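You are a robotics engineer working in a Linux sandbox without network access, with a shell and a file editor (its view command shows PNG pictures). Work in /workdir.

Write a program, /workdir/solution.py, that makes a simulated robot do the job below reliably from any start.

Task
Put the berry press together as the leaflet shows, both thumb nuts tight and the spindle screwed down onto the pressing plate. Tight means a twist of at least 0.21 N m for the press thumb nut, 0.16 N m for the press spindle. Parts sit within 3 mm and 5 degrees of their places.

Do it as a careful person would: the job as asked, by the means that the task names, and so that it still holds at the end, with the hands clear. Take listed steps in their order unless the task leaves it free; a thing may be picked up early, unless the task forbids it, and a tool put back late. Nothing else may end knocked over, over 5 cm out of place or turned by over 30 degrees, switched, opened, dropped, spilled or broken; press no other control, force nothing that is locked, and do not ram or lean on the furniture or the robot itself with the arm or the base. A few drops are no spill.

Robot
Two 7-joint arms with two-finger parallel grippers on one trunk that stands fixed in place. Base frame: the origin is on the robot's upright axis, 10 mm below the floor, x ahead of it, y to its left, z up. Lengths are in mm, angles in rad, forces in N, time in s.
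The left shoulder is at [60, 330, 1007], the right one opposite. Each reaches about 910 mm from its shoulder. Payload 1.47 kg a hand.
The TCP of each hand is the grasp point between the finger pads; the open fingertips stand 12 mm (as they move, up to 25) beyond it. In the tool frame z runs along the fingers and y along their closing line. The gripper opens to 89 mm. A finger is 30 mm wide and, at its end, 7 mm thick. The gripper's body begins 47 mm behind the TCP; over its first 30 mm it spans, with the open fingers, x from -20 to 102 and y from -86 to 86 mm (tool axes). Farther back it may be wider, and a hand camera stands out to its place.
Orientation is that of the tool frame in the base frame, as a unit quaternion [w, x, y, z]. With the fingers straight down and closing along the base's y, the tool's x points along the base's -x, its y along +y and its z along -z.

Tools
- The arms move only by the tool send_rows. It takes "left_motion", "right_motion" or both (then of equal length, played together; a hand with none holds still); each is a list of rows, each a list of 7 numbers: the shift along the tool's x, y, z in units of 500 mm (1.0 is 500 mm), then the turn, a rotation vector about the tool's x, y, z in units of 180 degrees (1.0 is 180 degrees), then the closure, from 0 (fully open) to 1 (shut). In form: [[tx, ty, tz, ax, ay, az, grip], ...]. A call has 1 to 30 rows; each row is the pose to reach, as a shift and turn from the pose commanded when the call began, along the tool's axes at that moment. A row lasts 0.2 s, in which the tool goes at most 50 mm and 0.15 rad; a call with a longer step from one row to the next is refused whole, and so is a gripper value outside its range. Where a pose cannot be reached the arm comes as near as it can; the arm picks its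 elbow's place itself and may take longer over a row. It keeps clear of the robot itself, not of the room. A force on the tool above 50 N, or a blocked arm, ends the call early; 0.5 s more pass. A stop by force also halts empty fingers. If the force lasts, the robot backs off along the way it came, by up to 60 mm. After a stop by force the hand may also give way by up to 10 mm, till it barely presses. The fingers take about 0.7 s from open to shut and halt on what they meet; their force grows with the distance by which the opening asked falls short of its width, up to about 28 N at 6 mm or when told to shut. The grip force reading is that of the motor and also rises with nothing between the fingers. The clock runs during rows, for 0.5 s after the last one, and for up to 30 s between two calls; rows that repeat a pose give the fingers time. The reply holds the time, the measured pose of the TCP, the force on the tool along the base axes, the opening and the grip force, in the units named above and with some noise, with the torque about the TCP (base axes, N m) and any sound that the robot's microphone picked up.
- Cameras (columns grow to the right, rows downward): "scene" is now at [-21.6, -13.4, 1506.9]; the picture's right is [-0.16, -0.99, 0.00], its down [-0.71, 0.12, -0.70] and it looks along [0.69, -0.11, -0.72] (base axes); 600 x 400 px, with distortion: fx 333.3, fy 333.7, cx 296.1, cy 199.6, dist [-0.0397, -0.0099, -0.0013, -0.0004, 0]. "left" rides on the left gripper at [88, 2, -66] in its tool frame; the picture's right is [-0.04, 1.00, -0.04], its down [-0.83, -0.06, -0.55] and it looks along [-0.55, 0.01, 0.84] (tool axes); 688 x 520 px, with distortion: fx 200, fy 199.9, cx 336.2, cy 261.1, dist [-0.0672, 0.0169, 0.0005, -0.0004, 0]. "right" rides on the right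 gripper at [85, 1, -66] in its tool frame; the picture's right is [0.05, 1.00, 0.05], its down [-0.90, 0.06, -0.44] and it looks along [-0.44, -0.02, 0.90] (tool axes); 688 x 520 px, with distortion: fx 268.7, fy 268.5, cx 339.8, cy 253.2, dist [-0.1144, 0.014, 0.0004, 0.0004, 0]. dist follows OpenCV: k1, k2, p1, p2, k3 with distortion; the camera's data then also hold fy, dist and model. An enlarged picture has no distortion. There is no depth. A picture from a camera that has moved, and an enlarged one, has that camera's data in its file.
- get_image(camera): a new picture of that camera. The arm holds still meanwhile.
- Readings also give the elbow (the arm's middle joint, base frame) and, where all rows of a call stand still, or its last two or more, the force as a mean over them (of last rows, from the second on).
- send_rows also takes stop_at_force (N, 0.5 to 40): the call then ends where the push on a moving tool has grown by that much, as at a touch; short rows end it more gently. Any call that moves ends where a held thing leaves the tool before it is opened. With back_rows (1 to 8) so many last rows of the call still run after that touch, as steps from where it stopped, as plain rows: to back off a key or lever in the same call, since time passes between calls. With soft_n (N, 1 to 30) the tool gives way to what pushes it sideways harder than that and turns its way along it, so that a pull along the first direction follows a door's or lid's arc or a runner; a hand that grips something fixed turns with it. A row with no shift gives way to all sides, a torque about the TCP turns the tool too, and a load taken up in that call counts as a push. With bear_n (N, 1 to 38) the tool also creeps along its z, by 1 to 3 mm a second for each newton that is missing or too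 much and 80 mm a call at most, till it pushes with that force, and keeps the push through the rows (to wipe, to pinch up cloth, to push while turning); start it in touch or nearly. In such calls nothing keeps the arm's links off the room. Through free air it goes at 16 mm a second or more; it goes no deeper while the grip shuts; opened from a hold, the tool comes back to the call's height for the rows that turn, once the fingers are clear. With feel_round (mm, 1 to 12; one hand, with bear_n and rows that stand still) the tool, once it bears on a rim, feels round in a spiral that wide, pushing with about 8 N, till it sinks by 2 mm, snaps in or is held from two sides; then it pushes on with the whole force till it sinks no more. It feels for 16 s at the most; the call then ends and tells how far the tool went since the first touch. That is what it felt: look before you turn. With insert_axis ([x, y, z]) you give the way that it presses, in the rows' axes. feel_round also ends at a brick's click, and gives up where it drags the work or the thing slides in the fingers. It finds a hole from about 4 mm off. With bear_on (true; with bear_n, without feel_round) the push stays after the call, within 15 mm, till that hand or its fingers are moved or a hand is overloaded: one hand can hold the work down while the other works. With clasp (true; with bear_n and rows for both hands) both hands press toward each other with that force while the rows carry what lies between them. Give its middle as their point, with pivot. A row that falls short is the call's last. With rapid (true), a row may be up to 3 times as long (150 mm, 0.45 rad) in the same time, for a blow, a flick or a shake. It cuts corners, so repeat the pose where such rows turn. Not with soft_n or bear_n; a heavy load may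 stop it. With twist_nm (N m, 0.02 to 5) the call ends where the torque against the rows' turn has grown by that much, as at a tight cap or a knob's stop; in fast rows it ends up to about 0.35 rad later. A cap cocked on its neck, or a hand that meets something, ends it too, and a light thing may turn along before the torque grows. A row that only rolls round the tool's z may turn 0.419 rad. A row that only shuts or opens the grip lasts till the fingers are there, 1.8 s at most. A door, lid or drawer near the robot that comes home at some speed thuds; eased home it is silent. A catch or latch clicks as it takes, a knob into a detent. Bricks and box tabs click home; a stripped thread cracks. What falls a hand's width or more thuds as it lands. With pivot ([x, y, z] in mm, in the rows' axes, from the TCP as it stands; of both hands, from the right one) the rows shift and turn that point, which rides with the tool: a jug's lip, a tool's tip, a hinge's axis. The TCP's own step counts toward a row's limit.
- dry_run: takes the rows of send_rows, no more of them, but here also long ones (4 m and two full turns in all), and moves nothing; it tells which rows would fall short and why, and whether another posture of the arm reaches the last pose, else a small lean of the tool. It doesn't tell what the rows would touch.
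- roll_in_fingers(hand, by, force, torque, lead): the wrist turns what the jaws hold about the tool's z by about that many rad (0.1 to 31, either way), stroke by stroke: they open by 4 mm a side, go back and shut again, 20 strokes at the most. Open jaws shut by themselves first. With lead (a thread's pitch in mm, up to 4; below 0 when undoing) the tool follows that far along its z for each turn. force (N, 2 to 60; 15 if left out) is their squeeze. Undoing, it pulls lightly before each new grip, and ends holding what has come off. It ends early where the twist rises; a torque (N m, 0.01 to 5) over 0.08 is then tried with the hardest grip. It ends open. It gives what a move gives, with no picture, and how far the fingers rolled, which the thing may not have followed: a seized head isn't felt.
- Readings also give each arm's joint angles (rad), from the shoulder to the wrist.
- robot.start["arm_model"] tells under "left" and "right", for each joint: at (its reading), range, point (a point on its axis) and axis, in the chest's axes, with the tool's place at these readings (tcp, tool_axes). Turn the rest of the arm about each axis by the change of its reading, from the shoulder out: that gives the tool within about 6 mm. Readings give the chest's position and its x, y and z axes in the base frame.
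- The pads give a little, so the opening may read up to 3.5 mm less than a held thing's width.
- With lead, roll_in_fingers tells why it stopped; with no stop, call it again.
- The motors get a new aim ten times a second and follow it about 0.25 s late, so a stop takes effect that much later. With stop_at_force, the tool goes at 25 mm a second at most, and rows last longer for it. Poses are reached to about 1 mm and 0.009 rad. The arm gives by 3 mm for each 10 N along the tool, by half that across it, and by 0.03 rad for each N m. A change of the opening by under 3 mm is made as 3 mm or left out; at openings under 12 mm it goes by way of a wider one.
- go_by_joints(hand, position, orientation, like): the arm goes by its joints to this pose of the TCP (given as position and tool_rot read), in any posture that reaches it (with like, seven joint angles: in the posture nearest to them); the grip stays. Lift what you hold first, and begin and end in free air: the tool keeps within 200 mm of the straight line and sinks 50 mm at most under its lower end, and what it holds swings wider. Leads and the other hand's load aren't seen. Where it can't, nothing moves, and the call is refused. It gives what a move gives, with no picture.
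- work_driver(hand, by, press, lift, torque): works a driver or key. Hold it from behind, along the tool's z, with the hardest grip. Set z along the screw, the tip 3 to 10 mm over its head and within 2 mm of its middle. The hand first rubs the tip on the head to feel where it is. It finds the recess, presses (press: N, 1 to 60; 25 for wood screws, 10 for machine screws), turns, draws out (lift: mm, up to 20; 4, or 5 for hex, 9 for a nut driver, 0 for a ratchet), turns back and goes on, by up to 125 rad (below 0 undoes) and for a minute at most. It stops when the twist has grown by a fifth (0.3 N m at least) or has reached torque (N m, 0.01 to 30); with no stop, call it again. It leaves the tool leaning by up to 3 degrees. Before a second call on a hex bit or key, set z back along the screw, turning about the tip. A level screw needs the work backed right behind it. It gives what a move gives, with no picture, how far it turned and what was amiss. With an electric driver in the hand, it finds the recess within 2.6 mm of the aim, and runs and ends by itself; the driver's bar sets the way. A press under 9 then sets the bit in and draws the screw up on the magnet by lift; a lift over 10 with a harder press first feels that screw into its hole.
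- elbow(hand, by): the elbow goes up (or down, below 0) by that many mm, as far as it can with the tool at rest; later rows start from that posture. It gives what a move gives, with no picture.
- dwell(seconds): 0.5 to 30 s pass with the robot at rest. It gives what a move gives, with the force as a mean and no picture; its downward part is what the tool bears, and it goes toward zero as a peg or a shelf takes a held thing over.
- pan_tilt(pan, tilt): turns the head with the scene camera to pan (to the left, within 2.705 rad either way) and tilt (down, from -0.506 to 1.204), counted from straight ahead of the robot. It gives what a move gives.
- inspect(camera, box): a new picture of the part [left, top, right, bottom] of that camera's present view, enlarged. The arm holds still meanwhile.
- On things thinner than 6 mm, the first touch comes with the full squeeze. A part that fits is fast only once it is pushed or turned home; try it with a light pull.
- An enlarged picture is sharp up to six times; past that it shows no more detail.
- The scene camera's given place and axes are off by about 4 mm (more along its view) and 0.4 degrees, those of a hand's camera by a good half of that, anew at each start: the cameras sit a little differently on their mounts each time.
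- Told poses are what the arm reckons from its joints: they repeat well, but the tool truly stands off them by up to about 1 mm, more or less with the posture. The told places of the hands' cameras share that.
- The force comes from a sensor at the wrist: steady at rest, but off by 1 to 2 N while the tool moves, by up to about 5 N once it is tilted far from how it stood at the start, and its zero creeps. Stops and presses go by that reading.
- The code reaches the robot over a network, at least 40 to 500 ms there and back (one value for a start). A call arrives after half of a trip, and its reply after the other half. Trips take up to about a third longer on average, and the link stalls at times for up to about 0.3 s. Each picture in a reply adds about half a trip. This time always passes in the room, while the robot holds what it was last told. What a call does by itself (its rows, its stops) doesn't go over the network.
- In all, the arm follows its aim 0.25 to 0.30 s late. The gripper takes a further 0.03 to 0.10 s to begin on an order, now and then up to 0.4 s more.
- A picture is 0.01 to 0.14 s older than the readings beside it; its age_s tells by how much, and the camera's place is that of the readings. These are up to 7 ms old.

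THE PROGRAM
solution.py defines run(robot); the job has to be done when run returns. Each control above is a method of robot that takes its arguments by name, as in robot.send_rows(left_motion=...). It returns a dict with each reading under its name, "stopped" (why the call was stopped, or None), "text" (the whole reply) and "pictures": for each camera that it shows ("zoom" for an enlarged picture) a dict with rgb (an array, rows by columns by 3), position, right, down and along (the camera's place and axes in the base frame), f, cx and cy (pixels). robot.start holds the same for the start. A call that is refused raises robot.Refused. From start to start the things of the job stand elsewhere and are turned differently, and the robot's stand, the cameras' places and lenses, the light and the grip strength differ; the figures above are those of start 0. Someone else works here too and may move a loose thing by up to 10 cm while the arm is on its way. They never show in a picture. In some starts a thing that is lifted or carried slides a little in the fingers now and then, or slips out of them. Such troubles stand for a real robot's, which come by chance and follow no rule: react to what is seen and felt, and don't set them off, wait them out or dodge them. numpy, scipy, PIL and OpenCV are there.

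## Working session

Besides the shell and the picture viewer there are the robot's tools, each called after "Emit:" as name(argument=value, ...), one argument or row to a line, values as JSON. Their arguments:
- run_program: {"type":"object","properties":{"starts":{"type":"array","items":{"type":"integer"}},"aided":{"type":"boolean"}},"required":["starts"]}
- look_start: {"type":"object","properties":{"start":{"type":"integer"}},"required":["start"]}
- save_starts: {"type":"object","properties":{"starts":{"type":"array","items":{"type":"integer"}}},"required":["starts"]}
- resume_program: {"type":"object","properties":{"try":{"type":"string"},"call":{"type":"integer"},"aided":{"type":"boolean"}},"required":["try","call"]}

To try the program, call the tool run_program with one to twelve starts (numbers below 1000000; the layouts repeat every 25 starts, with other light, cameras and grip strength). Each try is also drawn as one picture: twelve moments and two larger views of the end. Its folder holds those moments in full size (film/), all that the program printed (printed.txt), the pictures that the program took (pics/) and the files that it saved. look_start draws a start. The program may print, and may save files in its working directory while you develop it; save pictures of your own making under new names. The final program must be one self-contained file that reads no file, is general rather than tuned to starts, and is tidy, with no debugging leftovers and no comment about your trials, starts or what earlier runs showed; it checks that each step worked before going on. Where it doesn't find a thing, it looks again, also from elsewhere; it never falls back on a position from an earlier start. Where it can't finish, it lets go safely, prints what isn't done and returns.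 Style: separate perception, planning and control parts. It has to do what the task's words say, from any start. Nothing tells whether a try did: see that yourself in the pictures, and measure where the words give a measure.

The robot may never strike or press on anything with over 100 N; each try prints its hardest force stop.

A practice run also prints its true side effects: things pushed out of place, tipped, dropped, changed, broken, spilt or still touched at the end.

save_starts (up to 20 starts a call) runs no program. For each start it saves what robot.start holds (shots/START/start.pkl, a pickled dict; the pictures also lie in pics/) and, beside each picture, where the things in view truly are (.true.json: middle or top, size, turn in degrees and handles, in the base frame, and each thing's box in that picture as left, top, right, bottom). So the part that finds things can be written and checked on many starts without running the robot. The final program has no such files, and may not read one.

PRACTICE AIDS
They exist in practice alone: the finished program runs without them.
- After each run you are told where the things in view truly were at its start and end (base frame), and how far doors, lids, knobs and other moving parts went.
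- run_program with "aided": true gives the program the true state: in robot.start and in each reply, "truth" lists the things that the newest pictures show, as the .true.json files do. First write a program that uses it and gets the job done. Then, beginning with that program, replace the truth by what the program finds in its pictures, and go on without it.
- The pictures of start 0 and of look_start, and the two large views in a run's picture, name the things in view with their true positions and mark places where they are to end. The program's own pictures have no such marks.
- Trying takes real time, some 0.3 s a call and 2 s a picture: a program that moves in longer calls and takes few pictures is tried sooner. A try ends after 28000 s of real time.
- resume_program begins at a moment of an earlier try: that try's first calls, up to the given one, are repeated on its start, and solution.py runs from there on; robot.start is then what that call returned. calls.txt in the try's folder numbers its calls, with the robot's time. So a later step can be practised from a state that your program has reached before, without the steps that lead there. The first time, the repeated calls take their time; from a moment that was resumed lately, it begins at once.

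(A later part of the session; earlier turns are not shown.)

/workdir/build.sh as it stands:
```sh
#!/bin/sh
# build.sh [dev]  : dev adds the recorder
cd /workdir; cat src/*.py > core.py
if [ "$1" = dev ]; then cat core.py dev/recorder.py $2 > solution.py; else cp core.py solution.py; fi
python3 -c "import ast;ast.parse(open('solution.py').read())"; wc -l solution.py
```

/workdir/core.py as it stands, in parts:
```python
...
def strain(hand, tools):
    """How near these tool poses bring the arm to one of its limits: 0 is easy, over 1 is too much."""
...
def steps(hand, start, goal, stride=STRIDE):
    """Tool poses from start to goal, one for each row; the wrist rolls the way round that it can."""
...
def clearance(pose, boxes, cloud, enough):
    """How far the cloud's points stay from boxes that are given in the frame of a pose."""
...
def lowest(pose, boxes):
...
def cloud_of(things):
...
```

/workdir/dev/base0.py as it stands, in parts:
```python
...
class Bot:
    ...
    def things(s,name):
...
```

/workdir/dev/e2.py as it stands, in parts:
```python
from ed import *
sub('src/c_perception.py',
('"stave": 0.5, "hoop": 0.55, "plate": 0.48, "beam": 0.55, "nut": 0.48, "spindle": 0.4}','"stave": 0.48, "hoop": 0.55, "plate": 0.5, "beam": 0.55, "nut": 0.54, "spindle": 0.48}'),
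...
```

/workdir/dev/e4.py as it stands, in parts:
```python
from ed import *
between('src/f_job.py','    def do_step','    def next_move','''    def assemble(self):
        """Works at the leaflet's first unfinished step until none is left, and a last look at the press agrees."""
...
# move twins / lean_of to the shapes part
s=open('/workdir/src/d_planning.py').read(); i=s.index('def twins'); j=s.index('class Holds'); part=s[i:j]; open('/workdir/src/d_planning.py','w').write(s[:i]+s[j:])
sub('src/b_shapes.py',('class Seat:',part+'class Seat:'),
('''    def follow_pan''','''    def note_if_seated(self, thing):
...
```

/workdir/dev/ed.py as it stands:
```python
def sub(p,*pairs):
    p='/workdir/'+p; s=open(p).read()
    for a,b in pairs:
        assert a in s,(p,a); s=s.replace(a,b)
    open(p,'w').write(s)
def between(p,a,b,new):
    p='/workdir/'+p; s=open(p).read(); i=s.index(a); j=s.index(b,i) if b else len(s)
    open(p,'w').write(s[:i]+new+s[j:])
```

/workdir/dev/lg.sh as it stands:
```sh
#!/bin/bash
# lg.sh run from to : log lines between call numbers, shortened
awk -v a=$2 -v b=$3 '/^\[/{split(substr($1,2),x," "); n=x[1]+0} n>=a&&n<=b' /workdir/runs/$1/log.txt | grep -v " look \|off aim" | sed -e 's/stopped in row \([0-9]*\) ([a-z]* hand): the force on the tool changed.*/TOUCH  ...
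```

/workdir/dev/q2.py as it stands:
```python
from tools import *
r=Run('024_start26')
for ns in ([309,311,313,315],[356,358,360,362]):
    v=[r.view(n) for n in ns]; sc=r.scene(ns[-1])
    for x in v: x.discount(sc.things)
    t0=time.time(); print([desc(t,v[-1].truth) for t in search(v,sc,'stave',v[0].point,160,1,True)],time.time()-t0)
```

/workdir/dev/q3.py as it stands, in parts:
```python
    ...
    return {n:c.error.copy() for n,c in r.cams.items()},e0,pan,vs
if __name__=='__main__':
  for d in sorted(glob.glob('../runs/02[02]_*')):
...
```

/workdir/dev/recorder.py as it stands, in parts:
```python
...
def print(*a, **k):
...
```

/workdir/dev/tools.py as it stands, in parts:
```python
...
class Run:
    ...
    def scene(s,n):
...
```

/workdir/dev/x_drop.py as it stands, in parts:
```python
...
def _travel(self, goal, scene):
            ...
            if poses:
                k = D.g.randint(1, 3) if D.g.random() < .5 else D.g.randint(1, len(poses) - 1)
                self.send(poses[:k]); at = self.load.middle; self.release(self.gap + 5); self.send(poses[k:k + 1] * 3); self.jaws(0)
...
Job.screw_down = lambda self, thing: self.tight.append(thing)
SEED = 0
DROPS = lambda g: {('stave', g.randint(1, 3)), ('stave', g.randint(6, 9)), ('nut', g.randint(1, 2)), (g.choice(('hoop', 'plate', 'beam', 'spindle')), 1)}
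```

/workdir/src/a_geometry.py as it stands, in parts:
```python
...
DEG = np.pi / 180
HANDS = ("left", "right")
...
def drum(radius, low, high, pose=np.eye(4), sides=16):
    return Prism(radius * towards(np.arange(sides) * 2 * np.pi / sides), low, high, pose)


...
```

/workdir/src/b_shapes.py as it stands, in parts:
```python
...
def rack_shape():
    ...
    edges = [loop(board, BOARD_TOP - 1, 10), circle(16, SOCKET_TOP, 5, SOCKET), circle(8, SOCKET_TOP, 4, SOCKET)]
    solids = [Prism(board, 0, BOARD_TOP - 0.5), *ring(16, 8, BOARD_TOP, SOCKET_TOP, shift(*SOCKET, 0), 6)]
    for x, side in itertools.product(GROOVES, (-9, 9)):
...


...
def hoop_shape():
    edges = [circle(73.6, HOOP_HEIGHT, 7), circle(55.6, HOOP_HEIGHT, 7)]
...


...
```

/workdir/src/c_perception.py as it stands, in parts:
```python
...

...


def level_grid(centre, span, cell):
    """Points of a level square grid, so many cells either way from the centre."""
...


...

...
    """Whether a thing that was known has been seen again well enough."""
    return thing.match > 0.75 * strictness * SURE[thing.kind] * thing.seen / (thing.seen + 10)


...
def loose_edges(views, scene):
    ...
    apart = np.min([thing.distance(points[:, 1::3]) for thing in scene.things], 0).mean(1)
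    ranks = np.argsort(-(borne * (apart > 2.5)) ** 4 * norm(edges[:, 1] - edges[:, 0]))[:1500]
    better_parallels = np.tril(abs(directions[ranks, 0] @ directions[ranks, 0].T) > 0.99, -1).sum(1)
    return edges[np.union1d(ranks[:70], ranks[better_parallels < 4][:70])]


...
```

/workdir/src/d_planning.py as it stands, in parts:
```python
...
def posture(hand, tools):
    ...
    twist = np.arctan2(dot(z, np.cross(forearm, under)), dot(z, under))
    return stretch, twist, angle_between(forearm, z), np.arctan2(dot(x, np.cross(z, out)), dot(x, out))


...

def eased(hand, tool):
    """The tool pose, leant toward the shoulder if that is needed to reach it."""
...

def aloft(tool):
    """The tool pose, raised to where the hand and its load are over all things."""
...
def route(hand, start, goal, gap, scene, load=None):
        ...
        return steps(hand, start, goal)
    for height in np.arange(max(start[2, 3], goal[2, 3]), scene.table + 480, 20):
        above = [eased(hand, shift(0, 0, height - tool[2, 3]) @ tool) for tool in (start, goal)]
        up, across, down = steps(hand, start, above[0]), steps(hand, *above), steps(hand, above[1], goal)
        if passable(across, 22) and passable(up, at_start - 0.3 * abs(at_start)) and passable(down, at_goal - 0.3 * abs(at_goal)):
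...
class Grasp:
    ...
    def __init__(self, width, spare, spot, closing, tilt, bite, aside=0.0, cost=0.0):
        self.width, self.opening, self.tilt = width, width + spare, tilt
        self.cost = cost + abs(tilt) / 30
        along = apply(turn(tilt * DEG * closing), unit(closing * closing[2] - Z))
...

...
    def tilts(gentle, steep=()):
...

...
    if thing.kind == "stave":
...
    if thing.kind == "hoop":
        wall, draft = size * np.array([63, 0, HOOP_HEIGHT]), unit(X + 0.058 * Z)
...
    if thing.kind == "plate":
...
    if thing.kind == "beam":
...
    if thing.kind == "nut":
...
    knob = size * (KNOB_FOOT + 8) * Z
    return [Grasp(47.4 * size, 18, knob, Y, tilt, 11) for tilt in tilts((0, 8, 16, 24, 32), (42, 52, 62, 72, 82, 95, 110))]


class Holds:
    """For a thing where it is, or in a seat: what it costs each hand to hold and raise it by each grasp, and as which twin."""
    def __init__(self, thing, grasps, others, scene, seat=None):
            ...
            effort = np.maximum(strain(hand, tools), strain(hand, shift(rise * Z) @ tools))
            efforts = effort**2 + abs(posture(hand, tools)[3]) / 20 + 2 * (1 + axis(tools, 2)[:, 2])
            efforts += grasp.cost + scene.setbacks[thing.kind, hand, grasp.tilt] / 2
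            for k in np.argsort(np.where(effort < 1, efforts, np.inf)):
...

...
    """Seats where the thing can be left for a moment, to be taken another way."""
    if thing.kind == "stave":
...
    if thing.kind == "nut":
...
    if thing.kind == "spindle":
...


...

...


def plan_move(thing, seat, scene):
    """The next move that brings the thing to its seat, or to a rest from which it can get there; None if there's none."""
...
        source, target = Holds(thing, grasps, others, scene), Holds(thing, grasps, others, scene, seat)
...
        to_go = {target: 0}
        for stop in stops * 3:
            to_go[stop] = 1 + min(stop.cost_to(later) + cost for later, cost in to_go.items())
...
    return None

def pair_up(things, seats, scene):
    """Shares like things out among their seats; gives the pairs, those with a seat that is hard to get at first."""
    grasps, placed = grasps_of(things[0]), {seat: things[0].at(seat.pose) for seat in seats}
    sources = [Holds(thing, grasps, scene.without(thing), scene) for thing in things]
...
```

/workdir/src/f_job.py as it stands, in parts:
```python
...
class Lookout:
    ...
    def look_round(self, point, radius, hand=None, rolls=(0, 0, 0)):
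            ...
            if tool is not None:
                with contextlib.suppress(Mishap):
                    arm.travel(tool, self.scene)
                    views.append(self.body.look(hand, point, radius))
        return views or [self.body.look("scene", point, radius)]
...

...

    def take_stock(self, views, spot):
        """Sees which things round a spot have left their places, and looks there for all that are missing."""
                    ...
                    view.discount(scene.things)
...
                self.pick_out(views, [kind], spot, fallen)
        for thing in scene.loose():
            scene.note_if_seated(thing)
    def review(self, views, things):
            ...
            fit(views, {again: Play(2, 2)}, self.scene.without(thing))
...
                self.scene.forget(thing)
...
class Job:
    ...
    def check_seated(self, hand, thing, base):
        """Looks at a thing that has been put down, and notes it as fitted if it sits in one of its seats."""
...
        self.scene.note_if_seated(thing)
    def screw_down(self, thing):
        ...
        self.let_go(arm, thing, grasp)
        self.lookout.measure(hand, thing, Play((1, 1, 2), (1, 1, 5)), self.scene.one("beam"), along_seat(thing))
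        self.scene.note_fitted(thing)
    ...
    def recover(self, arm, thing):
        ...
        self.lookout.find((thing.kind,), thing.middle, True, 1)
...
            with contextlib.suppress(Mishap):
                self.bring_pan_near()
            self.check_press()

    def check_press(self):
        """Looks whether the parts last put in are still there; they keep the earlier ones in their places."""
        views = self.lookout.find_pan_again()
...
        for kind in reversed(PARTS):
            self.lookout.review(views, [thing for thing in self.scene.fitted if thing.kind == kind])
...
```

```bash
cd /workdir/dev; cat > e1.py <<'E'
from ed import *
sub('src/c_perception.py',('''    return edges[np.argsort(-(borne * (apart > 2.5)) ** 4 * norm(edges[:, 1] - edges[:, 0]))[:80]]
''','''    ranks = np.argsort(-(borne * (apart > 2.5)) ** 4 * norm(edges[:, 1] - edges[:, 0]))[:1500]
    better_parallels = np.tril(abs(directions[ranks, 0] @ directions[ranks, 0].T) > 0.99, -1).sum(1)
    return edges[np.union1d(ranks[:70], ranks[better_parallels < 4][:70])]
'''),('''def level_grid(''','''def along_seat(thing):
    """The poses that a thing may have further up or down in its seat."""
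    rolls = range(0, 60, 6) if thing.kind == "spindle" else [0]
    return np.array([shift(rise * Z) @ thing.pose @ turn(roll * DEG * Z) for rise in range(-20, 21, 2) for roll in rolls])


def level_grid('''))
sub('src/a_geometry.py',('''    return Prism(radius * towards(np.arange(sides) * 2 * np.pi / sides), low, high, pose)
''','''    return Prism(radius * towards(np.arange(sides) * 2 * np.pi / sides), low, high, pose)


def ring(outer, inner, low, high, pose=np.eye(4), pieces=12):
    half = np.pi / pieces
    piece = np.vstack([outer * towards(np.array([-half, 0, half])), inner * towards(np.array([half, -half]))])
    return [Prism(piece, low, high, pose @ turn(2 * k * half * Z)) for k in range(pieces)]
'''))
sub('src/b_shapes.py',('''    piece = np.vstack([74 * towards(np.array([-15, 0, 15]) * DEG), 57.6 * towards(np.array([15, -15]) * DEG)])
    return Shape(edges, [], [Prism(piece, 0, HOOP_HEIGHT, turn(k * 30 * DEG * Z)) for k in range(12)])''','''    return Shape(edges, [], ring(74, 57.6, 0, HOOP_HEIGHT))'''),
('''[Prism(board, 0, BOARD_TOP - 0.5), drum(16, BOARD_TOP, SOCKET_TOP, shift(*SOCKET, 0))]''','''[Prism(board, 0, BOARD_TOP - 0.5), *ring(16, 8, BOARD_TOP, SOCKET_TOP, shift(*SOCKET, 0), 6)]'''))
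sub('src/f_job.py',
('''                self.pick_out(views, [kind], spot, fallen)
''','''                if not fallen:
                    self.look_in_seats(views, kind)
                self.pick_out(views, [kind], spot, fallen)
'''),
('''    def take_stock(''','''    def look_in_seats(self, views, kind):
        """Notes the missing things of this kind that prove to be in a seat, or part way in."""
        for seat in self.scene.free_seats(kind):
            guess = Thing(kind, seat.pose, self.scene.size)
            refit(views, guess, {guess: Play(1, 1.5)}, self.scene.things, along_seat(guess))
            if self.scene.lacks(kind) and guess.seen > 100 and guess.match > SURE[kind]:
                self.scene.things.append(guess)

    def take_stock('''),
('''            if again.seen > 100 and not is_there(again):''','''            if again.seen > 30 and not is_there(again, min(again.seen / 100, 1)):'''),
('''        heights = np.array([shift(rise * Z) @ thing.pose for rise in range(-20, 21, 2)])
        self.lookout.measure(hand, thing, Play((1.5, 1.5, 0.7), 1.5), base, heights)''','''        self.lookout.measure(hand, thing, Play((1.5, 1.5, 0.7), 1.5), base, along_seat(thing))'''),
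('''        poses = np.array([thing.pose @ shift(rise * Z) @ turn(roll * DEG * Z) for rise in range(-10, 21, 2) for roll in range(0, 60, 6)])
''',''),('''self.scene.one("beam"), poses)''','''self.scene.one("beam"), along_seat(thing))'''),
('''        with contextlib.suppress(Mishap):
            self.bring_pan_near()
''','''        if norm(pan_goal(self.scene) - origin(self.scene.one("pan").pose)) > 55:
            with contextlib.suppress(Mishap):
                self.bring_pan_near()
            self.check_press()
'''),
('''        views = self.lookout.find_pan_again()
        for kind in reversed''','''        views = self.lookout.find_pan_again()
        self.lookout.review(views, self.scene.loose())
        for kind in reversed'''))
sub('src/c_perception.py',('''def is_there(thing):
    """Whether a thing that was known has been seen again well enough."""
    return thing.match > 0.75 * SURE''','''def is_there(thing, strictness=1.0):
    """Whether a thing that was known has been seen again well enough."""
    return thing.match > 0.75 * strictness * SURE'''))

between('src/d_planning.py','def grasps_of(thing):','class Holds:','''def grasps_of(thing, awkward=False):
    """The ways to hold a thing; the steeply tilted and the shallow ones only if it lies awkwardly."""
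    def tilts(gentle, steep=()):
        return sorted({sign * tilt for tilt in gentle + awkward * steep for sign in (1, -1)})

    size = thing.size
    if thing.kind == "stave":
        top, middle = size * STAVE_LENGTH - 13, size * STAVE_LENGTH / 2
        by_faces = [(top, tilt, bite) for tilt in tilts((0, 7, 14, 21, 30), (45, 65, 90)) for bite in (13,) + awkward * (2, -9)]
        by_faces += [(middle, tilt, bite) for tilt in tilts((), (72, 90)) for bite in (2, -9)]
        by_edges = [(z, tilt) for z in (top - 20, middle - 15, 8) for tilt in tilts((), (45, 58, 70, 89) if z > middle else (70, 89))]
        return ([Grasp(10 * size, 12, z * Z, Y, tilt, bite, cost=(13 - bite) / 20) for z, tilt, bite in by_faces]
                + [Grasp(40 * size, 14, z * Z + 3.3 * np.sign(tilt) * Y, X, tilt, 0, -15) for z, tilt in by_edges]
                + [Grasp(40 * size, 14, top * Z, X, tilt, 10, cost=2) for tilt in tilts((0, 12, 24))])
    if thing.kind == "hoop":
        wall, draft = size * np.array([63, 0, HOOP_HEIGHT]), unit(X + 0.058 * Z)
        return [Grasp(19.5, 14, wall, side * draft, tilt, 12 - abs(tilt) / 6) for side in (1, -1) for tilt in tilts((0, 8, 16), (24, 32))]
    if thing.kind == "plate":
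        return [Grasp(35.7 * size, 16, (size * PLATE_HEIGHT - 12) * Z, Y, tilt, 14) for tilt in tilts((0, 8, 16, 24), (34, 45, 65, 85, 105))]
    if thing.kind == "beam":
        return [Grasp(32 * size, 18, 2.5 * Z, X, tilt, 0, 15 * (tilt != 0)) for tilt in tilts((0, 10, 20), (30, 40))]
    if thing.kind == "nut":
        ways = [(3 + abs(tilt) / 9, tilt, 0, 7 * (tilt != 0), 0.2 * (tilt != 0)) for tilt in tilts((0, 1, 8, 16, 24, 32), (40, 50))]
        ways += [(8, tilt, 0, 10, 1.5) for tilt in tilts((), (1, 12, 24, 36))]
        ways += [(10 * size, tilt, 7, aside, 0.2) for tilt in tilts((), (62, 75, 90, 105)) for aside in (0, 7)]
        ways += [(size * NUT_HEIGHT - 1.5 - aside / 7, tilt, 0, aside, 0.2) for tilt in tilts((), (120, 135, 150, 168, 179)) for aside in (0, 9)]
        return [Grasp(29.5 * size, 16, z * Z, Y, *way) for z, *way in ways]
    knob = size * (KNOB_FOOT + 8) * Z
    return [Grasp(47.4 * size, 18, knob, Y, tilt, 11) for tilt in tilts((0, 8, 16, 24, 32), (42, 52, 62, 72, 82, 95, 110))]


''')
between('src/d_planning.py','def rests(thing, scene):','def pair_up(','''def rests(thing, rack):
    """Seats where the thing can be left for a moment, to be taken another way."""
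    if thing.kind == "stave":
        return [Seat(rack, shift(x, y, BOARD_TOP) @ turn(90 * DEG * Z), RAIL_TOP - BOARD_TOP) for x in GROOVES for y in (-45, 0, 45)]
    if thing.kind == "nut":
        return [Seat(rack, shift(x, 115, BOARD_TOP), 0) for x in GROOVES[:3]]
    if thing.kind == "spindle":
        lying = [Seat(rack, shift(x, 195, 5.4) @ turn(-76 * DEG * Y), 0) for x in (100, 150)]
        return [Seat(rack, shift(*SOCKET, BOARD_TOP), SOCKET_TOP - BOARD_TOP)] + lying
    return [Seat(rack, shift(np.mean(GROOVES), 0, RAIL_TOP), 0)]


def beds(thing, rack):
    """Rests on and beside the rack where a thing that has fallen over can be laid down again, at any heading."""
    def bed(spot, yaw, tilt):
        lying = Thing(thing.kind, turn(yaw * DEG * Z) @ turn(tilt * DEG), 1)
        return Seat(rack, shift(spot - np.r_[lying.middle[:2], lying.skin[:, 2].min()]) @ lying.pose, 0)

    floor, rails = [(x, y, z) for x in (20, 95) for y, z in ((125, BOARD_TOP), (215, 0))], [(x, -20, RAIL_TOP) for x in GROOVES[:2]]
    half_round, all_round = range(15, 180, 30), range(15, 360, 30)
    lies = {"stave": [(floor + rails, half_round, [90 * X, 90 * Y])],
            "nut": [(floor, all_round, [90 * Y]), (rails, (90, -90), [90 * Y]), (floor + rails, [0], [180 * Y])],
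            "plate": [(floor[2:], all_round, [112 * Y])], "spindle": [(floor[2:], all_round, [76 * Y])]}
    seats = [bed(*way) for ways in lies.get(thing.kind, ()) for way in itertools.product(*ways)]
    return [seat for seat in seats if overlap(thing.at(seat.pose), [rack]) < 0.5]


def plan_move(thing, seat, scene):
    """The next move that brings the thing to its seat, or to a rest from which it can get there; None if there's none."""
    others, rack, fallen = scene.without(thing), scene.one("rack"), bool(lean_of(thing) > 36 * DEG)
    for awkward, places, good_enough in ((fallen, (), 6), (fallen, (rests,), 22), (True, (rests, beds), np.inf)):
        grasps = grasps_of(thing, awkward)
        source, target = Holds(thing, grasps, others, scene), Holds(thing, grasps, others, scene, seat)
        stops = [Holds(thing, grasps, others, scene, rest) for place in places for rest in place(thing, rack)
                 if overlap(thing.at(rest.pose), scene.without(thing, rack)) < -4]
        to_go = {target: 0}
        for stop in stops * 3:
            to_go[stop] = 1 + min(stop.cost_to(later) + cost for later, cost in to_go.items())
        costs = {stop: source.cost_to(stop) + cost for stop, cost in to_go.items()}
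        if min(costs.values()) < good_enough:
            return source.move_to(min(costs, key=costs.get))
    return None


''')
sub('src/d_planning.py',('grasps, placed = grasps_of(things[0].at(seats[0].pose)),','grasps, placed = grasps_of(things[0]),'))
E
python3 e1.py; cd ..; ./build.sh dev dev/x_drop.py; cd dev; python3 q2.py; cat > p5.py <<'E'
from tools import *
import inspect
exec(inspect.getsource(plan_move).replace("            return source.move_to","            COST[0]=min(costs.values()); return source.move_to")); COST=[0]
def load(c):
    sc=Scene(); sc.things=[Thing(*t[:3]) for t in c['things']]; sc.table,sc.size,sc.table_edge=c['table'],c['size'],c['edge']
    for t,x in zip(sc.things,c['things']):
        if x[3]: sc.note_fitted(t)
    return sc
def chain(sc,thing):
    out=[]; ok=False
    for it in range(7):
        t0=time.time(); seat=pair_up([thing],sc.free_seats(thing.kind),sc)[0][1]; m=plan_move(thing,seat,sc)
        if not m:
            out.append('FAIL'+(' (no source)' if not np.isfinite(Holds(thing,grasps_of(thing,True),sc.without(thing),sc).costs.min()) else '')); break
        h=m.hand; T=thing.pose@m.grasp.pose; bad=''
        if route(h,waiting_pose(h,sc),stand_off(h,T,m.grasp,sc,thing),m.grasp.opening,sc) is None: bad+=' R1!'
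        thing.pose=shift(30*Z)@thing.pose; G=m.seat.pose@m.twin@m.grasp.pose
        if route(h,shift(30*Z)@T,eased(h,shift((m.seat.depth+28)*Z)@G),m.grasp.width,sc,thing) is None: bad+=' R2!'
        thing.pose=m.seat.pose@m.twin
        if route(h,stand_off(h,G,m.grasp,sc,thing),waiting_pose(h,sc),m.grasp.opening,sc) is None: bad+=' R3!'
        a=[np.degrees(angle_between(axis(x,2),-Z)) for x in (T,G)]
        out.append(f"{h[0]}{m.grasp.tilt}w{m.grasp.width:.0f}({a[0]:.0f}/{a[1]:.0f})>{np.degrees(lean_of(thing)):.0f} c{COST[0]:.0f}{bad} [{time.time()-t0:.0f}s]")
        if m.seat is seat: ok=True; break
    return ok,'  '.join(out)
if __name__=='__main__':
    for c in pickle.load(open(sys.argv[1],'rb')):
        if sys.argv[2:] and not any(a in c['name'] for a in sys.argv[2:]): continue
        sc=load(c); t=sc.things[-1]; print(c['name'][9:],t.kind,chain(sc,t)[1],flush=True)
E
time python3 p5.py cases24.pkl
```

```text
1978 solution.py
['stave [569.  219.8 785.8] yaw 92.7 tilt 149.4 s 0.928 m 0.66/407 | err [-1.  -0.2 -0.2] true yaw 93.0 tilt 32'] 4.337143659591675
['stave [569.3 219.8 785.8] yaw 93.1 tilt 148.6 s 0.928 m 0.63/407 | err [-0.7 -0.2 -0.2] true yaw 93.0 tilt 32'] 4.129183769226074
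12:507 nut r32w27(13/32)>0 c6 [0s]
25:193 stave l-45w10(11/45)>0 c8 [2s]  l0w10(0/0)>0 c0 [1s]
25:333 stave FAIL (no source)
28:160 stave r70w39(20/70)>0 c10 [2s]  r0w10(0/0)>0 c0 [1s]
28:410 stave l90w10(4/90)>0 c13 [3s]  r0w10(0/0)>0 c0 [0s]
28:455 stave FAIL
28:709 plate FAIL (no source)
30:121 stave l-21w9(69/21)>0 c7 [2s]  l0w9(0/0)>0 c1 [1s]
30:277 stave r0w9(5/0)>0 c0 [0s]
30:601 nut r-90w28(0/90)>0 c9 [4s]
30:665 spindle l32w44(44/32)>0 c4 R1! R2! [1s]
31:172 stave r70w37(43/70)>0 c12 [2s]  l0w9(0/0)>0 c0 [1s]
35:170 stave l90w9(0/90)>0 c12 [2s]  l0w9(0/0)>0 c0 [1s]
35:294 stave r70w37(5/70)>0 c10 [3s]  r7w9(7/7)>0 c1 [0s]
35:352 stave FAIL (no source)
35:512 nut l-105w27(18/105)>0 c13 [3s]
35:544 nut l179w27(0/1)>180 c37 [12s]  l150w27(30/60)>90 c22 [13s]  l-75w27(15/75)>0 c7 [3s]
35:643 nut r-62w27(28/62)>0 c8 [4s]
36:182 stave FAIL (no source)
36:436 stave l72w10(18/72)>0 c12 [3s]  r0w10(0/0)>0 c0 [0s]
36:757 nut l-179w28(2/1)>180 c38 [13s]  l150w28(30/60)>90 c23 [14s]  r-75w28(15/75)>0 c8 [4s]
36:837 spindle r-24w45(52/24)>0 c3 [0s]
real	2m14.391s
user	2m10.398s
sys	0m4.111s
```

```bash
cd /workdir/dev; cat > q3.py <<'E'
from p5 import *
for c in pickle.load(open('cases24.pkl','rb')):
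    if not any(a in c['name'] for a in sys.argv[1:]): continue
    sc=load(c); t=sc.things[-1]; print(c['name'],sc.table,[(o.kind,o.middle) for o in sc.without(t) if norm((o.middle-t.middle)[:2])<130])
    res=[]
    for g in grasps_of(t,True):
        for tw in twins(t):
            T=t.pose@tw@g.pose
            if T[2,2]>-.3: continue
            rooms={o.kind+str(i):round(clearance(T,g.boxes,o.skin,12),1) for i,o in enumerate(sc.without(t))}
            res.append((min(min(rooms.values()),lowest(T,g.boxes)-min(t.skin[:,2].min(),sc.table+24)),g.tilt,round(g.width),origin(T),[round(float(strain(h,T)),1) for h in HANDS],round(lowest(T,g.boxes)-t.skin[:,2].min(),1),{k:float(v) for k,v in rooms.items() if v<2}))
    for x in sorted(res,key=lambda x:-x[0])[:7]: print(*x)
E
python3 q3.py 25:333 35:352 28:455
```

```text
024_start25:333 750.3788678825916 [('stave', array([601.6, -41. , 842.6])), ('stave', array([631.5,  59.5, 807.4]))]
0.0 -90 10 [603.3  21.7 792.9] [0.3, 0.0] 6.5 {'pan0': 0.0, 'stave10': 0.0, 'stave15': 0.0}
0.0 -90 10 [606.9  94.5 793.2] [0.0, 0.5] 6.8 {'rack5': 0.0, 'stave15': 0.0}
0.0 -90 10 [603.2  21.6 803.9] [0.3, 0.0] 17.5 {'pan0': 0.0, 'stave10': 0.0, 'stave15': 0.0}
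0.0 -90 10 [606.8  94.5 804.2] [0.0, 0.5] 17.8 {'rack5': 0.0, 'stave15': 0.0}
0.0 -90 10 [603.   21.6 814.9] [0.3, 0.0] 28.5 {'pan0': 0.0, 'stave15': 0.0}
0.0 -90 10 [606.6  94.5 815.2] [0.0, 0.5] 28.8 {'stave15': 0.0}
0.0 -65 10 [603.1  16.7 791.8] [0.6, 0.0] 1.4 {'pan0': 0.0, 'stave9': 0.0, 'stave10': 0.0, 'stave15': 0.0}
024_start28:455 730.9015800204157 [('pan', array([ 549.3, -188.8,  845.1])), ('stave', array([ 517.9, -154.6,  822.9])), ('stave', array([ 557.4, -134.4,  822.6])), ('stave', array([ 600.8, -148.3,  822.6])), ('stave', array([ 621.1, -188. ,  822.6])), ('stave', array([ 607.4, -231.1,  822.7]))]
1.4 -89 39 [ 517.7 -240.3  816.6] [1.6, 0.5] 1.6 {'pan0': 1.4}
1.4 89 39 [ 517.7 -240.3  816.6] [1.6, 0.0] 1.6 {'pan0': 1.4}
0.0 -89 39 [ 516.5 -243.4  816.6] [1.8, 0.0] 1.6 {'pan0': 0.0}
0.0 -70 39 [ 513.2 -251.4  820. ] [3.5, 0.4] 1.6 {'pan0': 0.0}
0.0 -70 39 [ 521.  -232.3  820. ] [0.4, 0.7] 1.6 {'pan0': 1.5, 'stave14': 0.0}
0.0 -58 39 [ 511.  -256.8  820.7] [4.6, 0.3] 1.6 {'pan0': 0.0}
0.0 -58 39 [ 523.1 -226.8  820.6] [0.0, 0.8] 1.6 {'pan0': 1.5, 'stave6': 0.0, 'stave7': 0.0, 'stave14': 0.0}
024_start35:352 739.4610295859062 [('pan', array([584.5, -57.2, 846.8])), ('stave', array([571.2,  -7.1, 825.6])), ('stave', array([548.8, -82.1, 825.9])), ('stave', array([612.6,  -2.5, 825.9])), ('stave', array([544.5, -40.3, 825.7]))]
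0.0 -89 37 [528.1  36.5 766.2] [0.0, 0.0] 1.4 {'pan0': 0.0, 'stave6': 0.0}
0.0 -89 37 [526.6  34.1 766.2] [0.0, 1.1] 1.4 {'pan0': 0.0, 'stave6': 0.0}
0.0 -70 37 [523.2  29.2 769.6] [0.3, 1.4] 1.4 {'pan0': 0.0, 'stave6': 0.0, 'stave10': 0.0}
0.0 -70 37 [531.4  41.4 769.6] [0.3, 1.1] 1.4 {'pan0': 0.0, 'stave8': 0.2}
0.0 -58 37 [519.9  24.3 770.2] [0.5, 1.5] 1.4 {'pan0': 0.0, 'stave6': 0.0, 'stave10': 0.0}
0.0 -58 37 [534.7  46.3 770.2] [0.5, 2.1] 1.4 {'pan0': 0.0}
0.0 -45 37 [516.4  18.9 769.4] [0.6, 1.5] 1.4 {'pan0': 0.0, 'stave6': 1.7, 'stave7': 0.0, 'stave10': 0.0}
```

```bash
cd /workdir/dev; cat > e1.py <<'E'
from ed import *
sub('src/d_planning.py',('self.cost = cost + abs(tilt) / 30','self.cost = cost + min(abs(tilt) / 30, 2)'),
('''            efforts = effort**2 + abs(posture(hand, tools)[3]) / 20 + 2 * (1 + axis(tools, 2)[:, 2])
''','''            lean = angle_between(axis(tools, 2), -Z)
            efforts = effort**2 + abs(posture(hand, tools)[3]) / 20 + lean**2 + (np.maximum(lean / DEG - 58, 0) / 11) ** 2
'''),('(fallen, (rests,), 22)','(fallen, (rests,), 16)'))
E
python3 e1.py; cd ..; ./build.sh dev dev/x_drop.py; cd dev; time python3 p5.py cases24.pkl; ./lg.sh 024_start30 665 700 150 | grep -v "refit\|^ *pan" | head -40
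```

```text
1979 solution.py
12:507 nut r32w27(13/32)>0 c6 [1s]
25:193 stave l-45w10(11/45)>0 c8 [3s]  l0w10(0/0)>0 c0 [1s]
25:333 stave FAIL (no source)
28:160 stave r70w39(20/70)>0 c11 [2s]  r0w10(0/0)>0 c0 [1s]
28:410 stave l72w10(19/72)>0 c15 [3s]  l7w10(7/7)>0 c1 [0s]
28:455 stave FAIL
28:709 plate FAIL (no source)
30:121 stave l-30w9(60/30)>0 c7 [2s]  l0w9(0/0)>0 c1 [1s]
30:277 stave r0w9(5/0)>0 c0 [0s]
30:601 nut r-75w28(15/75)>0 c11 [4s]
30:665 spindle l32w44(44/32)>0 c4 R1! R2! [1s]
31:172 stave r70w37(43/70)>0 c13 [2s]  l0w9(0/0)>0 c0 [1s]
35:170 stave l-90w9(0/0)>90 c11 [8s]  l-30w9(60/30)>0 c6 [1s]
35:294 stave r70w37(5/70)>0 c10 [3s]  r7w9(7/7)>0 c1 [0s]
35:352 stave FAIL (no source)
35:512 nut l-120w27(31/30)>90 c12 [13s]  l-32w27(58/32)>0 c6 [4s]
35:544 nut l179w27(0/1)>180 c24 [13s]  l150w27(30/60)>90 c17 [14s]  l62w27(28/62)>0 c7 [3s]
35:643 nut r-62w27(28/62)>0 c8 [4s]
36:182 stave FAIL (no source)
36:436 stave l72w10(18/72)>0 c13 [4s]  r0w10(0/0)>0 c0 [0s]
36:757 nut l-179w28(2/1)>180 c26 [14s]  l150w28(30/60)>90 c19 [15s]  l62w28(28/62)>0 c9 [4s]
36:837 spindle r-24w45(52/24)>0 c3 [0s]
[665 1376s] fit 0.1s [659, 661, 663, 665]
 rack [692.5 39.6 761.7] yaw -14.0 tilt 0.1 s 0.938 m 0.80/837
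[665 1376s] search 4.6s spindle [659, 661, 663, 665]
 spindle [839.4 187.4 755.8] yaw -131.4 tilt 76.0 s 0.938 m 0.68/606 | err [-0.6 -1.6 -0.2] true yaw 74.0 tilt 76
[665 1376s] search 4.7s nut [659, 661, 663, 665]
 nut [828.7 335.5 760.9] yaw 75.6 tilt 25.3 s 0.938 m 0.40/277 | err [196.7 318.5 -24.1] true yaw -14.0 tilt 90
[665 1376s] search 11.9s nut [659, 661, 663, 665]
 nut [961.8 137.9 753.6] yaw -12.1 tilt 124.2 s 0.938 m 0.45/320 | err [329.8 120.9 -31.4] true yaw -14.0 tilt 90
[665 1376s] pan_goal 0.0s [ 552. -182.8 739.7]
[665 1376s] plan_move 0.2s spindle [839.4 187.4 755.8] yaw -131.4 tilt 76.0 s 0.938 m 0.68/606 | err [-0.6 -1.6 -0.2] true yaw 74.0 tilt 76 -> left ti
[666 1400s] s left 4 [399.3, 498.1, 1130.4] F [0.4, -0.9, 0.9] gap 62.9 
[667 1402s] s left 2 [399.2, 498.3, 1077.5] F [0.7, -0.6, 1.0] gap 62.9 
[668 1404s] go_by_joints left 0 {'position': [400.0, 500.0, 1130.0], 'orientation': [0.19183098391788084, 0.5911934248453367, 0.7693920527592579, -0.1
[669 1409s] go_by_joints left 0 {'position': [769.5274923272203, 193.4484856050181, 1130.0], 'orientation': [0.3729354790269455, -0.007014793003383892
[669 1409s] PRINT the left arm was stopped: it has no clear way; looking again
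[670 1410s] s left 2 [769.8, 193.4, 1130.9] F [0.4, -0.5, 0.6] gap 74.8 
[671 1412s] s left 4 [742.1, 197.0, 1158.4] F [0.7, -0.3, 0.5] gap 74.8 
[672 1418s] s left 20 [589.9, 331.5, 1121.7] F [1.0, -0.8, 0.8] gap 74.8 
[673 1423s] s left 20 [437.9, 466.6, 1085.3] F [0.3, -0.5, 0.9] gap 74.8 
[674 1425s] s left 5 [399.6, 499.8, 1076.5] F [0.8, -1.0, 0.7] gap 74.8 
[675 1426s] s left 4 [399.8, 499.8, 1129.8] F [0.5, -1.1, 0.7] gap 74.8 
[676 1428s] s left 2 [400.0, 500.4, 1075.8] F [0.7, -1.4, 0.5] gap 74.8 
[677 1430s] go_by_joints left 0 {'position': [400.0, 500.0, 1130.0], 'orientation': [0.19183098391788084, 0.5911934248453367, 0.7693920527592579, -0.1
[678 1432s] go_by_joints left 0 {'position': [400.0, 500.0, 1130.0], 'orientation': [0.19183098391788084, 0.5911934248453367, 0.7693920527592579, -0.1
[679 1433s] s left 2 [400.3, 499.5, 1077.1] F [0.8, -1.0, 0.9] gap 74.8 
[680 1434s] s left 2 [399.9, 499.9, 1077.1] F [0.9, -0.5, 0.6] gap 88.8 
[681 1438s] s right 16 [463.0, -288.3, 1052.7] F [1.4, -0.3, -0.3] gap 88.8 
[683 1441s] s right 7 [472.2, -204.4, 1083.4] F [0.7, 0.3, -0.3] gap 88.8 
[685 1444s] s right 7 [418.1, -138.9, 1056.3] F [0.4, 0.0, -0.3] gap 88.8 
[686 1444s] fit 0.0s [682, 684, 686]
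[686 1444s] fit 0.0s [682, 684, 686]
[686 1444s] fit 0.0s [682, 684, 686]
[686 1444s] fit 0.0s [682, 684, 686]
[686 1444s] fit 0.0s [682, 684, 686]
[686 1444s] fit 0.0s [682, 684, 686]
[686 1444s] fit 0.0s [682, 684, 686]
[686 1444s] fit 0.0s [682, 684, 686]
 nut [ 615. -102.1 933.6] yaw 111.6 tilt 0.3 s 0.938 m 0.86/174 | err [-2. -1.1 -0.4] true yaw 78.0 tilt 0
[686 1444s] fit 0.0s [682, 684, 686]
 beam [ 559.1 -182.1 911.9] yaw 145.5 tilt 0.1 s 0.938 m 0.87/457 | err [-0.9 -0.1 -1.1] true yaw -124.0 tilt 0
real	2m37.885s
user	2m32.858s
sys	0m4.802s
```

```bash
cd /workdir/dev; cat > q3.py <<'E'
from p5 import *
for c in pickle.load(open('cases24.pkl','rb')):
    if not any(a in c['name'] for a in sys.argv[1:]): continue
    sc=load(c); t=sc.things[-1]; seat=sc.free_seats(t.kind)[0]; m=plan_move(t,seat,sc); h=m.hand; T=t.pose@m.grasp.pose; G=stand_off(h,T,m.grasp,sc,t); print(T,G,sep='\n')
    for H in (900,1000,1077,1130):
        A=eased(h,shift(0,0,H-G[2,3])@G)
        print(H,[(int(p[2,3]),round(float(strain(h,p)),1),round(clearance(p,hand_boxes(m.grasp.opening),cloud_of(sc.things),22))) for p in steps(h,A,G)], posture(h,A)[0], np.degrees(posture(h,A)[1:]))
E
python3 q3.py 30:665
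```

```text
[[ -0.7   0.    0.7 798.6]
 [ -0.    1.   -0.1 189.9]
 [ -0.7  -0.1  -0.7 772.7]
 [  0.    0.    0.    1. ]]
[[ -0.7   0.    0.7 769.5]
 [ -0.    1.   -0.1 193.4]
 [ -0.7  -0.1  -0.7 802.8]
 [  0.    0.    0.    1. ]]
900 [(875, 1.0, 22), (851, 1.0, 22), (827, 1.1, 22), (802, 1.3, 22)] 567.3125435206778 [-6.6 15.  69.3]
1000 [(971, 1.7, 22), (943, 1.8, 22), (915, 1.6, 22), (887, 1.1, 22), (859, 1.0, 22), (831, 1.1, 22), (802, 1.3, 22)] 511.00943375058387 [ 11.5  12.3 157.2]
1077 [(1049, 1.1, 22), (1022, 1.3, 22), (994, 1.6, 22), (967, 1.8, 22), (939, 1.8, 22), (912, 1.5, 22), (885, 1.1, 22), (857, 1.0, 22), (830, 1.1, 22), (802, 1.3, 22)] 533.3106893416744 [  7.5  23.2 162.2]
1130 [(1100, 1.1, 22), (1070, 1.1, 22), (1040, 1.1, 22), (1011, 1.4, 22), (981, 1.7, 22), (951, 1.8, 22), (921, 1.6, 22), (892, 1.2, 22), (862, 1.0, 22), (832, 1.1, 22), (802, 1.3, 22)] 554.7030498721977 [  6.   31.3 163.8]
```

```bash
cd /workdir/dev; cat > e1.py <<'E'
from ed import *
between('src/d_planning.py','def eased(hand, tool):','def aloft(','''def leant(tool, rotation):
    """The tool pose, turned about the TCP by a rotation vector in the base's axes."""
    return shift(origin(tool)) @ turn(rotation) @ shift(-origin(tool)) @ tool


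def eased(hand, tool):
    """The tool pose, leant toward the shoulder or away from it as far as the arm needs to reach it."""
    angles = np.arange(-40, 41, 2)
    tools = np.array([leant(tool, angle * DEG * unit(np.cross(origin(tool) - SHOULDER[hand], Z))) for angle in angles])
    return tools[np.argmin(np.maximum(strain(hand, tools), 1) + abs(angles) / 100)]


''')
sub('src/d_planning.py',('''    for height in np.arange(max(start[2, 3], goal[2, 3]), scene.table + 480, 20):
        above = [eased(hand, shift(0, 0, height - tool[2, 3]) @ tool) for tool in (start, goal)]
''','''    for straighten, height in itertools.product((0, 1), np.arange(max(start[2, 3], goal[2, 3]), scene.table + 480, 20)):
        above = [eased(hand, shift(0, 0, height - tool[2, 3]) @ leant(tool, straighten * swing(axis(tool, 2), -Z)))
                 for tool in (start, goal)]
'''))
E
python3 e1.py; cd ..; ./build.sh dev dev/x_drop.py; cd dev; cat > p6.py <<'E'
from p5 import *
import random
g=random.Random(int(sys.argv[1])); C=pickle.load(open('cases24.pkl','rb')); T0=time.time()
while time.time()-T0<float(sys.argv[2]):
    c=g.choice(C); sc=load(c); t=sc.things[-1]; rack=sc.one('rack')
    if t.kind=='plate' or sys.argv[3:] and t.kind not in sys.argv[3:]: continue
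    lie=g.choice({'stave':[90*X,90*Y],'nut':[90*Y,180*Y,25*Y],'spindle':[76*Y]}[t.kind])
    for k in range(200):
        p=np.array([g.uniform(-40,230),g.uniform(-160,260),0.]); on=-25<p[0]<225 and -96<p[1]<153; rails=-9<p[0]<144 and abs(p[1])<70
        if rails and t.kind!='stave': continue
        p[2]=RAIL_TOP if rails else BOARD_TOP*on
        t.pose=turn(g.uniform(0,6.3)*Z)@turn(lie*DEG); t.pose=shift(rack.world(p)-np.r_[t.middle[:2],t.skin[:,2].min()])@t.pose
        if overlap(t,sc.without(t))<.5 and sc.depth_on_table(t.middle)>0: break
    print(c['name'][9:],t.kind,lie.astype(int),p.astype(int),chain(sc,t)[1],flush=True)
E
python3 p5.py cases24.pkl 30:665; (OMP_NUM_THREADS=1 python3 p6.py 1 240 > /tmp/a1 & OMP_NUM_THREADS=1 python3 p6.py 2 60 spindle > /tmp/a2; wait); cat /tmp/a1; wc -l /tmp/a2; grep "FAIL\|!" /tmp/a2
```

```text
1985 solution.py
30:665 spindle l32w44(44/32)>0 c4 R1! R2! [1s]
28:410 stave [90  0  0] [ 165 -159    0] r70w39(20/70)>0 c11 [3s]  r0w10(0/0)>0 c0 [0s]
30:121 stave [90  0  0] [ 95 252   0] l70w38(20/70)>0 c9 [2s]
35:643 nut [ 0 25  0] [217  82  12] l-24w27(9/24)>0 c3 [1s]
30:277 stave [90  0  0] [213  55  12] FAIL (no source)
35:643 nut [ 0 90  0] [  75 -136    0] r135w27(45/46)>90 c19 [14s]  l-32w27(58/32)>0 c6 [4s]
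36:182 stave [90  0  0] [214  13  12] FAIL (no source)
35:294 stave [ 0 90  0] [ 211 -146    0] r-45w9(45/45)>0 c9 [4s]  l-21w9(21/21)>0 c3 [1s]
25:333 stave [90  0  0] [135 -36  34] r-45w40(45/45)>0 c8 [3s]  r0w10(0/0)>0 c0 [0s]
35:512 nut [  0 180   0] [174 -51  12] l179w27(1/1)>180 c24 [14s]  l150w27(30/60)>90 c17 [15s]  l75w27(15/75)>0 c9 [4s]
35:544 nut [ 0 90  0] [220  21  12] l105w27(15/15)>90 c13 [14s]  l-32w27(58/32)>0 c6 [2s]
30:121 stave [90  0  0] [213   3  12] FAIL (no source)
12:507 nut [  0 180   0] [ 35 -94  12] FAIL (no source)
36:182 stave [90  0  0] [186 231   0] l89w38(1/1)>90 c15 [6s]  r-45w38(45/45)>0 c7 [2s]  r0w10(0/0)>0 c0 [1s]
36:837 spindle [ 0 76  0] [170 140  12] r-16w45(60/16)>0 c3 [0s]
36:182 stave [90  0  0] [217  -6  12] FAIL (no source)
35:643 nut [ 0 90  0] [172 187   0] l90w27(0/0)>90 c13 [13s]  l-32w27(58/32)>0 c6 [2s]
36:837 spindle [ 0 76  0] [ -15 -111    0] FAIL (no source)
25:193 stave [90  0  0] [ 24 255   0] FAIL
28:160 stave [ 0 90  0] [-12 222   0] l-45w10(45/45)>0 c8 [2s]  r0w10(0/0)>0 c0 [1s]
35:643 nut [  0 180   0] [108 138  12] l179w27(1/1)>180 c24 [14s]  l150w27(30/60)>90 c17 [15s]  l62w27(28/62)>0 c7 [3s]
36:757 nut [  0 180   0] [ -29 -155    0] FAIL (no source)
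30:601 nut [ 0 25  0] [  44 -133    0] FAIL (no source)
36:436 stave [ 0 90  0] [224  68  12] r-45w10(45/45)>0 c7 [4s]  r0w10(0/0)>0 c0 [0s]
36:837 spindle [ 0 76  0] [213   4  12] l32w45(44/32)>0 c4 [0s]
30:665 spindle [ 0 76  0] [ 45 195   0] l72w44(12/72)>0 c8 [1s]
30:601 nut [ 0 90  0] [116  90  12] l-75w28(15/75)>0 c10 [4s]
12:507 nut [ 0 90  0] [194 146  12] FAIL (no source)
67 /tmp/a2
36:837 spindle [ 0 76  0] [202  33  12] FAIL (no source)
30:665 spindle [ 0 76  0] [196 -16  12] FAIL (no source)
36:837 spindle [ 0 76  0] [ 63 -92  12] FAIL (no source)
36:837 spindle [ 0 76  0] [ 147 -149    0] FAIL (no source)
30:665 spindle [ 0 76  0] [225 255   0] FAIL (no source)
30:665 spindle [ 0 76  0] [189  57  12] FAIL (no source)
```

```bash
cd /workdir/dev; cat > e1.py <<'E'
from ed import *
sub('src/d_planning.py',('''    return [Grasp(47.4 * size, 18, knob, Y, tilt, 11) for tilt in tilts((0, 8, 16, 24, 32), (42, 52, 62, 72, 82, 95, 110))]
''','''    by_knob = [Grasp(47.4 * size, 18, knob, Y, tilt, 11) for tilt in tilts((0, 8, 16, 24, 32), (42, 52, 62, 72, 82, 95, 110, 125))]
    return by_knob + [Grasp(13 * size, 16, 30 * Z, Y, tilt, 4, cost=6) for tilt in tilts((), (55, 76, 95, 115))]
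'''))
E
python3 e1.py; cd ..; ./build.sh dev dev/x_drop.py; cd dev; python3 q3.py 30:665
```

```text
1986 solution.py
[[ -0.7   0.    0.7 798.6]
 [ -0.    1.   -0.1 189.9]
 [ -0.7  -0.1  -0.7 772.7]
 [  0.    0.    0.    1. ]]
[[ -0.8   0.    0.6 769.5]
 [ -0.    1.   -0.1 193.4]
 [ -0.6  -0.1  -0.8 802.8]
 [  0.    0.    0.    1. ]]
900 [(875, 1.0, 22), (851, 1.0, 22), (827, 0.9, 22), (802, 0.9, 22)] 593.9245108800322 [ 0.3 19.7 30.1]
1000 [(971, 1.3, 22), (943, 1.5, 22), (915, 1.8, 22), (887, 1.8, 22), (859, 1.6, 22), (831, 1.2, 22), (802, 0.9, 22)] 523.1222818636163 [  8.7  19.2 161. ]
1077 [(1049, 1.1, 22), (1022, 1.1, 22), (994, 1.1, 22), (967, 1.3, 22), (939, 1.6, 22), (912, 1.8, 22), (885, 1.8, 22), (857, 1.6, 22), (830, 1.1, 22), (802, 0.9, 22)] 547.5361286277669 [  6.1  30.3 163.7]
1130 [(1100, 1.1, 22), (1070, 1.1, 22), (1040, 1.1, 22), (1011, 1.1, 22), (981, 1.2, 22), (951, 1.5, 22), (921, 1.7, 22), (892, 1.8, 22), (862, 1.6, 22), (832, 1.2, 22), (802, 0.9, 22)] 569.8891121326739 [  5.1  38.7 164.8]
```

```bash
cd /workdir/dev; cat > e1.py <<'E'
from ed import *
sub('src/d_planning.py',('''    return stretch, twist, angle_between(forearm, z), np.arctan2(dot(x, np.cross(z, out)), dot(x, out))
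''','''    bend = np.arctan2(dot(forearm, out), dot(forearm, z))
    return stretch, twist, bend, np.arctan2(dot(x, np.cross(z, out)), dot(x, out))
'''))
E
python3 e1.py; cd ..; ./build.sh dev dev/x_drop.py; cd dev; python3 q3.py 30:665 | tail -4;  (OMP_NUM_THREADS=1 python3 p5.py cases24.pkl > /tmp/a1 & OMP_NUM_THREADS=1 python3 p6.py 2 150 spindle > /tmp/a2; wait); cat /tmp/a1; wc -l /tmp/a2; grep "FAIL\|!\|w1[23]" /tmp/a2
```

```text
1987 solution.py
900 [(871, 0.0, 22), (842, 0.1, 22), (813, 0.3, 22)] 580.7106156203697 [ 13.6  39.8 -16.6]
1000 [(973, 0.0, 22), (946, 0.0, 22), (919, 0.0, 22), (893, 0.0, 22), (866, 0.0, 22), (839, 0.1, 22), (813, 0.3, 22)] 603.7859867684753 [ 11.   53.4 -13.1]
1077 [(1047, 0.6, 22), (1018, 0.2, 22), (989, 0.0, 22), (959, 0.0, 22), (930, 0.0, 22), (901, 0.0, 22), (871, 0.0, 22), (842, 0.1, 22), (813, 0.3, 22)] 631.8786919600961 [  9.7  67.4 -10.6]
1130 [(1101, 0.5, 22), (1072, 0.2, 22), (1043, 0.0, 22), (1014, 0.0, 22), (986, 0.0, 22), (957, 0.0, 22), (928, 0.0, 22), (899, 0.0, 22), (870, 0.0, 22), (842, 0.2, 22), (813, 0.3, 22)] 629.9733908898794 [ 10.2  64.4 -11.2]
12:507 nut r32w27(13/32)>0 c6 [1s]
25:193 stave l-45w10(11/45)>0 c8 [3s]  l0w10(0/0)>0 c0 [1s]
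25:333 stave FAIL (no source)
28:160 stave r70w39(20/70)>0 c11 [2s]  r0w10(0/0)>0 c0 [1s]
28:410 stave l72w10(19/72)>0 c15 [3s]  l7w10(7/7)>0 c1 [1s]
28:455 stave FAIL
28:709 plate FAIL (no source)
30:121 stave l-30w9(60/30)>0 c7 [2s]  l0w9(0/0)>0 c1 [1s]
30:277 stave r0w9(5/0)>0 c0 [1s]
30:601 nut r-75w28(15/75)>0 c11 [4s]
30:665 spindle l-52w44(24/52)>0 c5 [1s]
31:172 stave r70w37(43/70)>0 c13 [2s]  l0w9(0/0)>0 c0 [1s]
35:170 stave l-90w9(0/0)>90 c11 [8s]  l-30w9(60/30)>0 c6 [1s]
35:294 stave r70w37(5/70)>0 c10 [4s]  r7w9(7/7)>0 c1 [0s]
35:352 stave FAIL (no source)
35:512 nut l-120w27(31/30)>90 c12 [14s]  l-32w27(58/32)>0 c6 [4s]
35:544 nut l179w27(0/1)>180 c24 [13s]  l150w27(30/60)>90 c17 [14s]  l62w27(28/62)>0 c7 [3s]
35:643 nut r-62w27(28/62)>0 c8 [4s]
36:182 stave FAIL (no source)
36:436 stave l72w10(18/72)>0 c13 [4s]  r0w10(0/0)>0 c0 [0s]
36:757 nut l-179w28(2/1)>180 c26 [15s]  l150w28(30/60)>90 c19 [16s]  l62w28(28/62)>0 c9 [4s]
36:837 spindle r-24w45(52/24)>0 c3 [1s]
96 /tmp/a2
36:837 spindle [ 0 76  0] [202  33  12] FAIL (no source)
30:665 spindle [ 0 76  0] [196 -16  12] r-76w12(22/76)>0 c23 R3! [5s]
36:837 spindle [ 0 76  0] [ 63 -92  12] FAIL (no source)
36:837 spindle [ 0 76  0] [ 147 -149    0] r-76w12(0/76)>0 c21 [5s]
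30:665 spindle [ 0 76  0] [225 255   0] FAIL (no source)
30:665 spindle [ 0 76  0] [189  57  12] l76w12(22/0)>76 c23 [4s]  l32w44(44/32)>0 c3 [1s]
36:837 spindle [ 0 76  0] [ -19 -150    0] FAIL (no source)
```

```bash
cd /workdir/dev; python3 p4.py 2>&1 | grep -v "^   " | cut -c1-260; cd ..; sed -i 's/^SEED = 0/SEED = 1/; s/D.g.random() < .5 else/D.g.random() < .7 else/' dev/x_drop.py; ./build.sh dev dev/x_drop.py
```

```text
../runs/019_start0
st:l21 st:l7 st:l0 st:l7 st:l7 st:l0 st:r7 st:r0 ho:r0 pl:r8 be:r0 nu:l0 nu:l24 screw l621 screw r523 sp:l32 screw r589
9
../runs/019_start10
st:l7 st:l0 st:l0 st:l7 st:l0 st:r14 st:l0 st:r0 ho:r0 pl:r0 be:r0 nu:l0 nu:r16 screw l563 screw r537 sp:l72 screw r580
10
../runs/019_start11
st:r14 st:r0 st:r0 st:r7 st:l14 st:r0 st:r0 st:r0 ho:r0 pl:r0 be:r0 nu:l16 nu:r8 screw r454 screw r541 sp:r-16 screw r513
10
../runs/019_start3
st:l0 st:r0 st:r7 st:r0 st:l7 st:r0 st:r0 st:r0 ho:r0 pl:r0 be:r0 nu:r24 nu:l8 screw r550 screw r472 sp:l42 screw r525
9
../runs/019_start5
st:l0 st:r14 st:l7 st:r0 st:r0 st:r0 st:r0 st:r30(rest) st:r0 ho:r0 pl:r0 be:r0 nu:l16 nu:l24 screw r429 screw r556 sp:l-52 screw r509
10
../runs/017_start1
st:l7 st:l0 st:l0 st:l0 st:l0 st:r0 st:l0(rest) st:l14 st:r0 ho:r0 pl:r8 be:r0 nu:l0 nu:l16 screw r513 screw l603 sp:l-110(rest) sp:l-72 screw r579
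13
1987 solution.py
```

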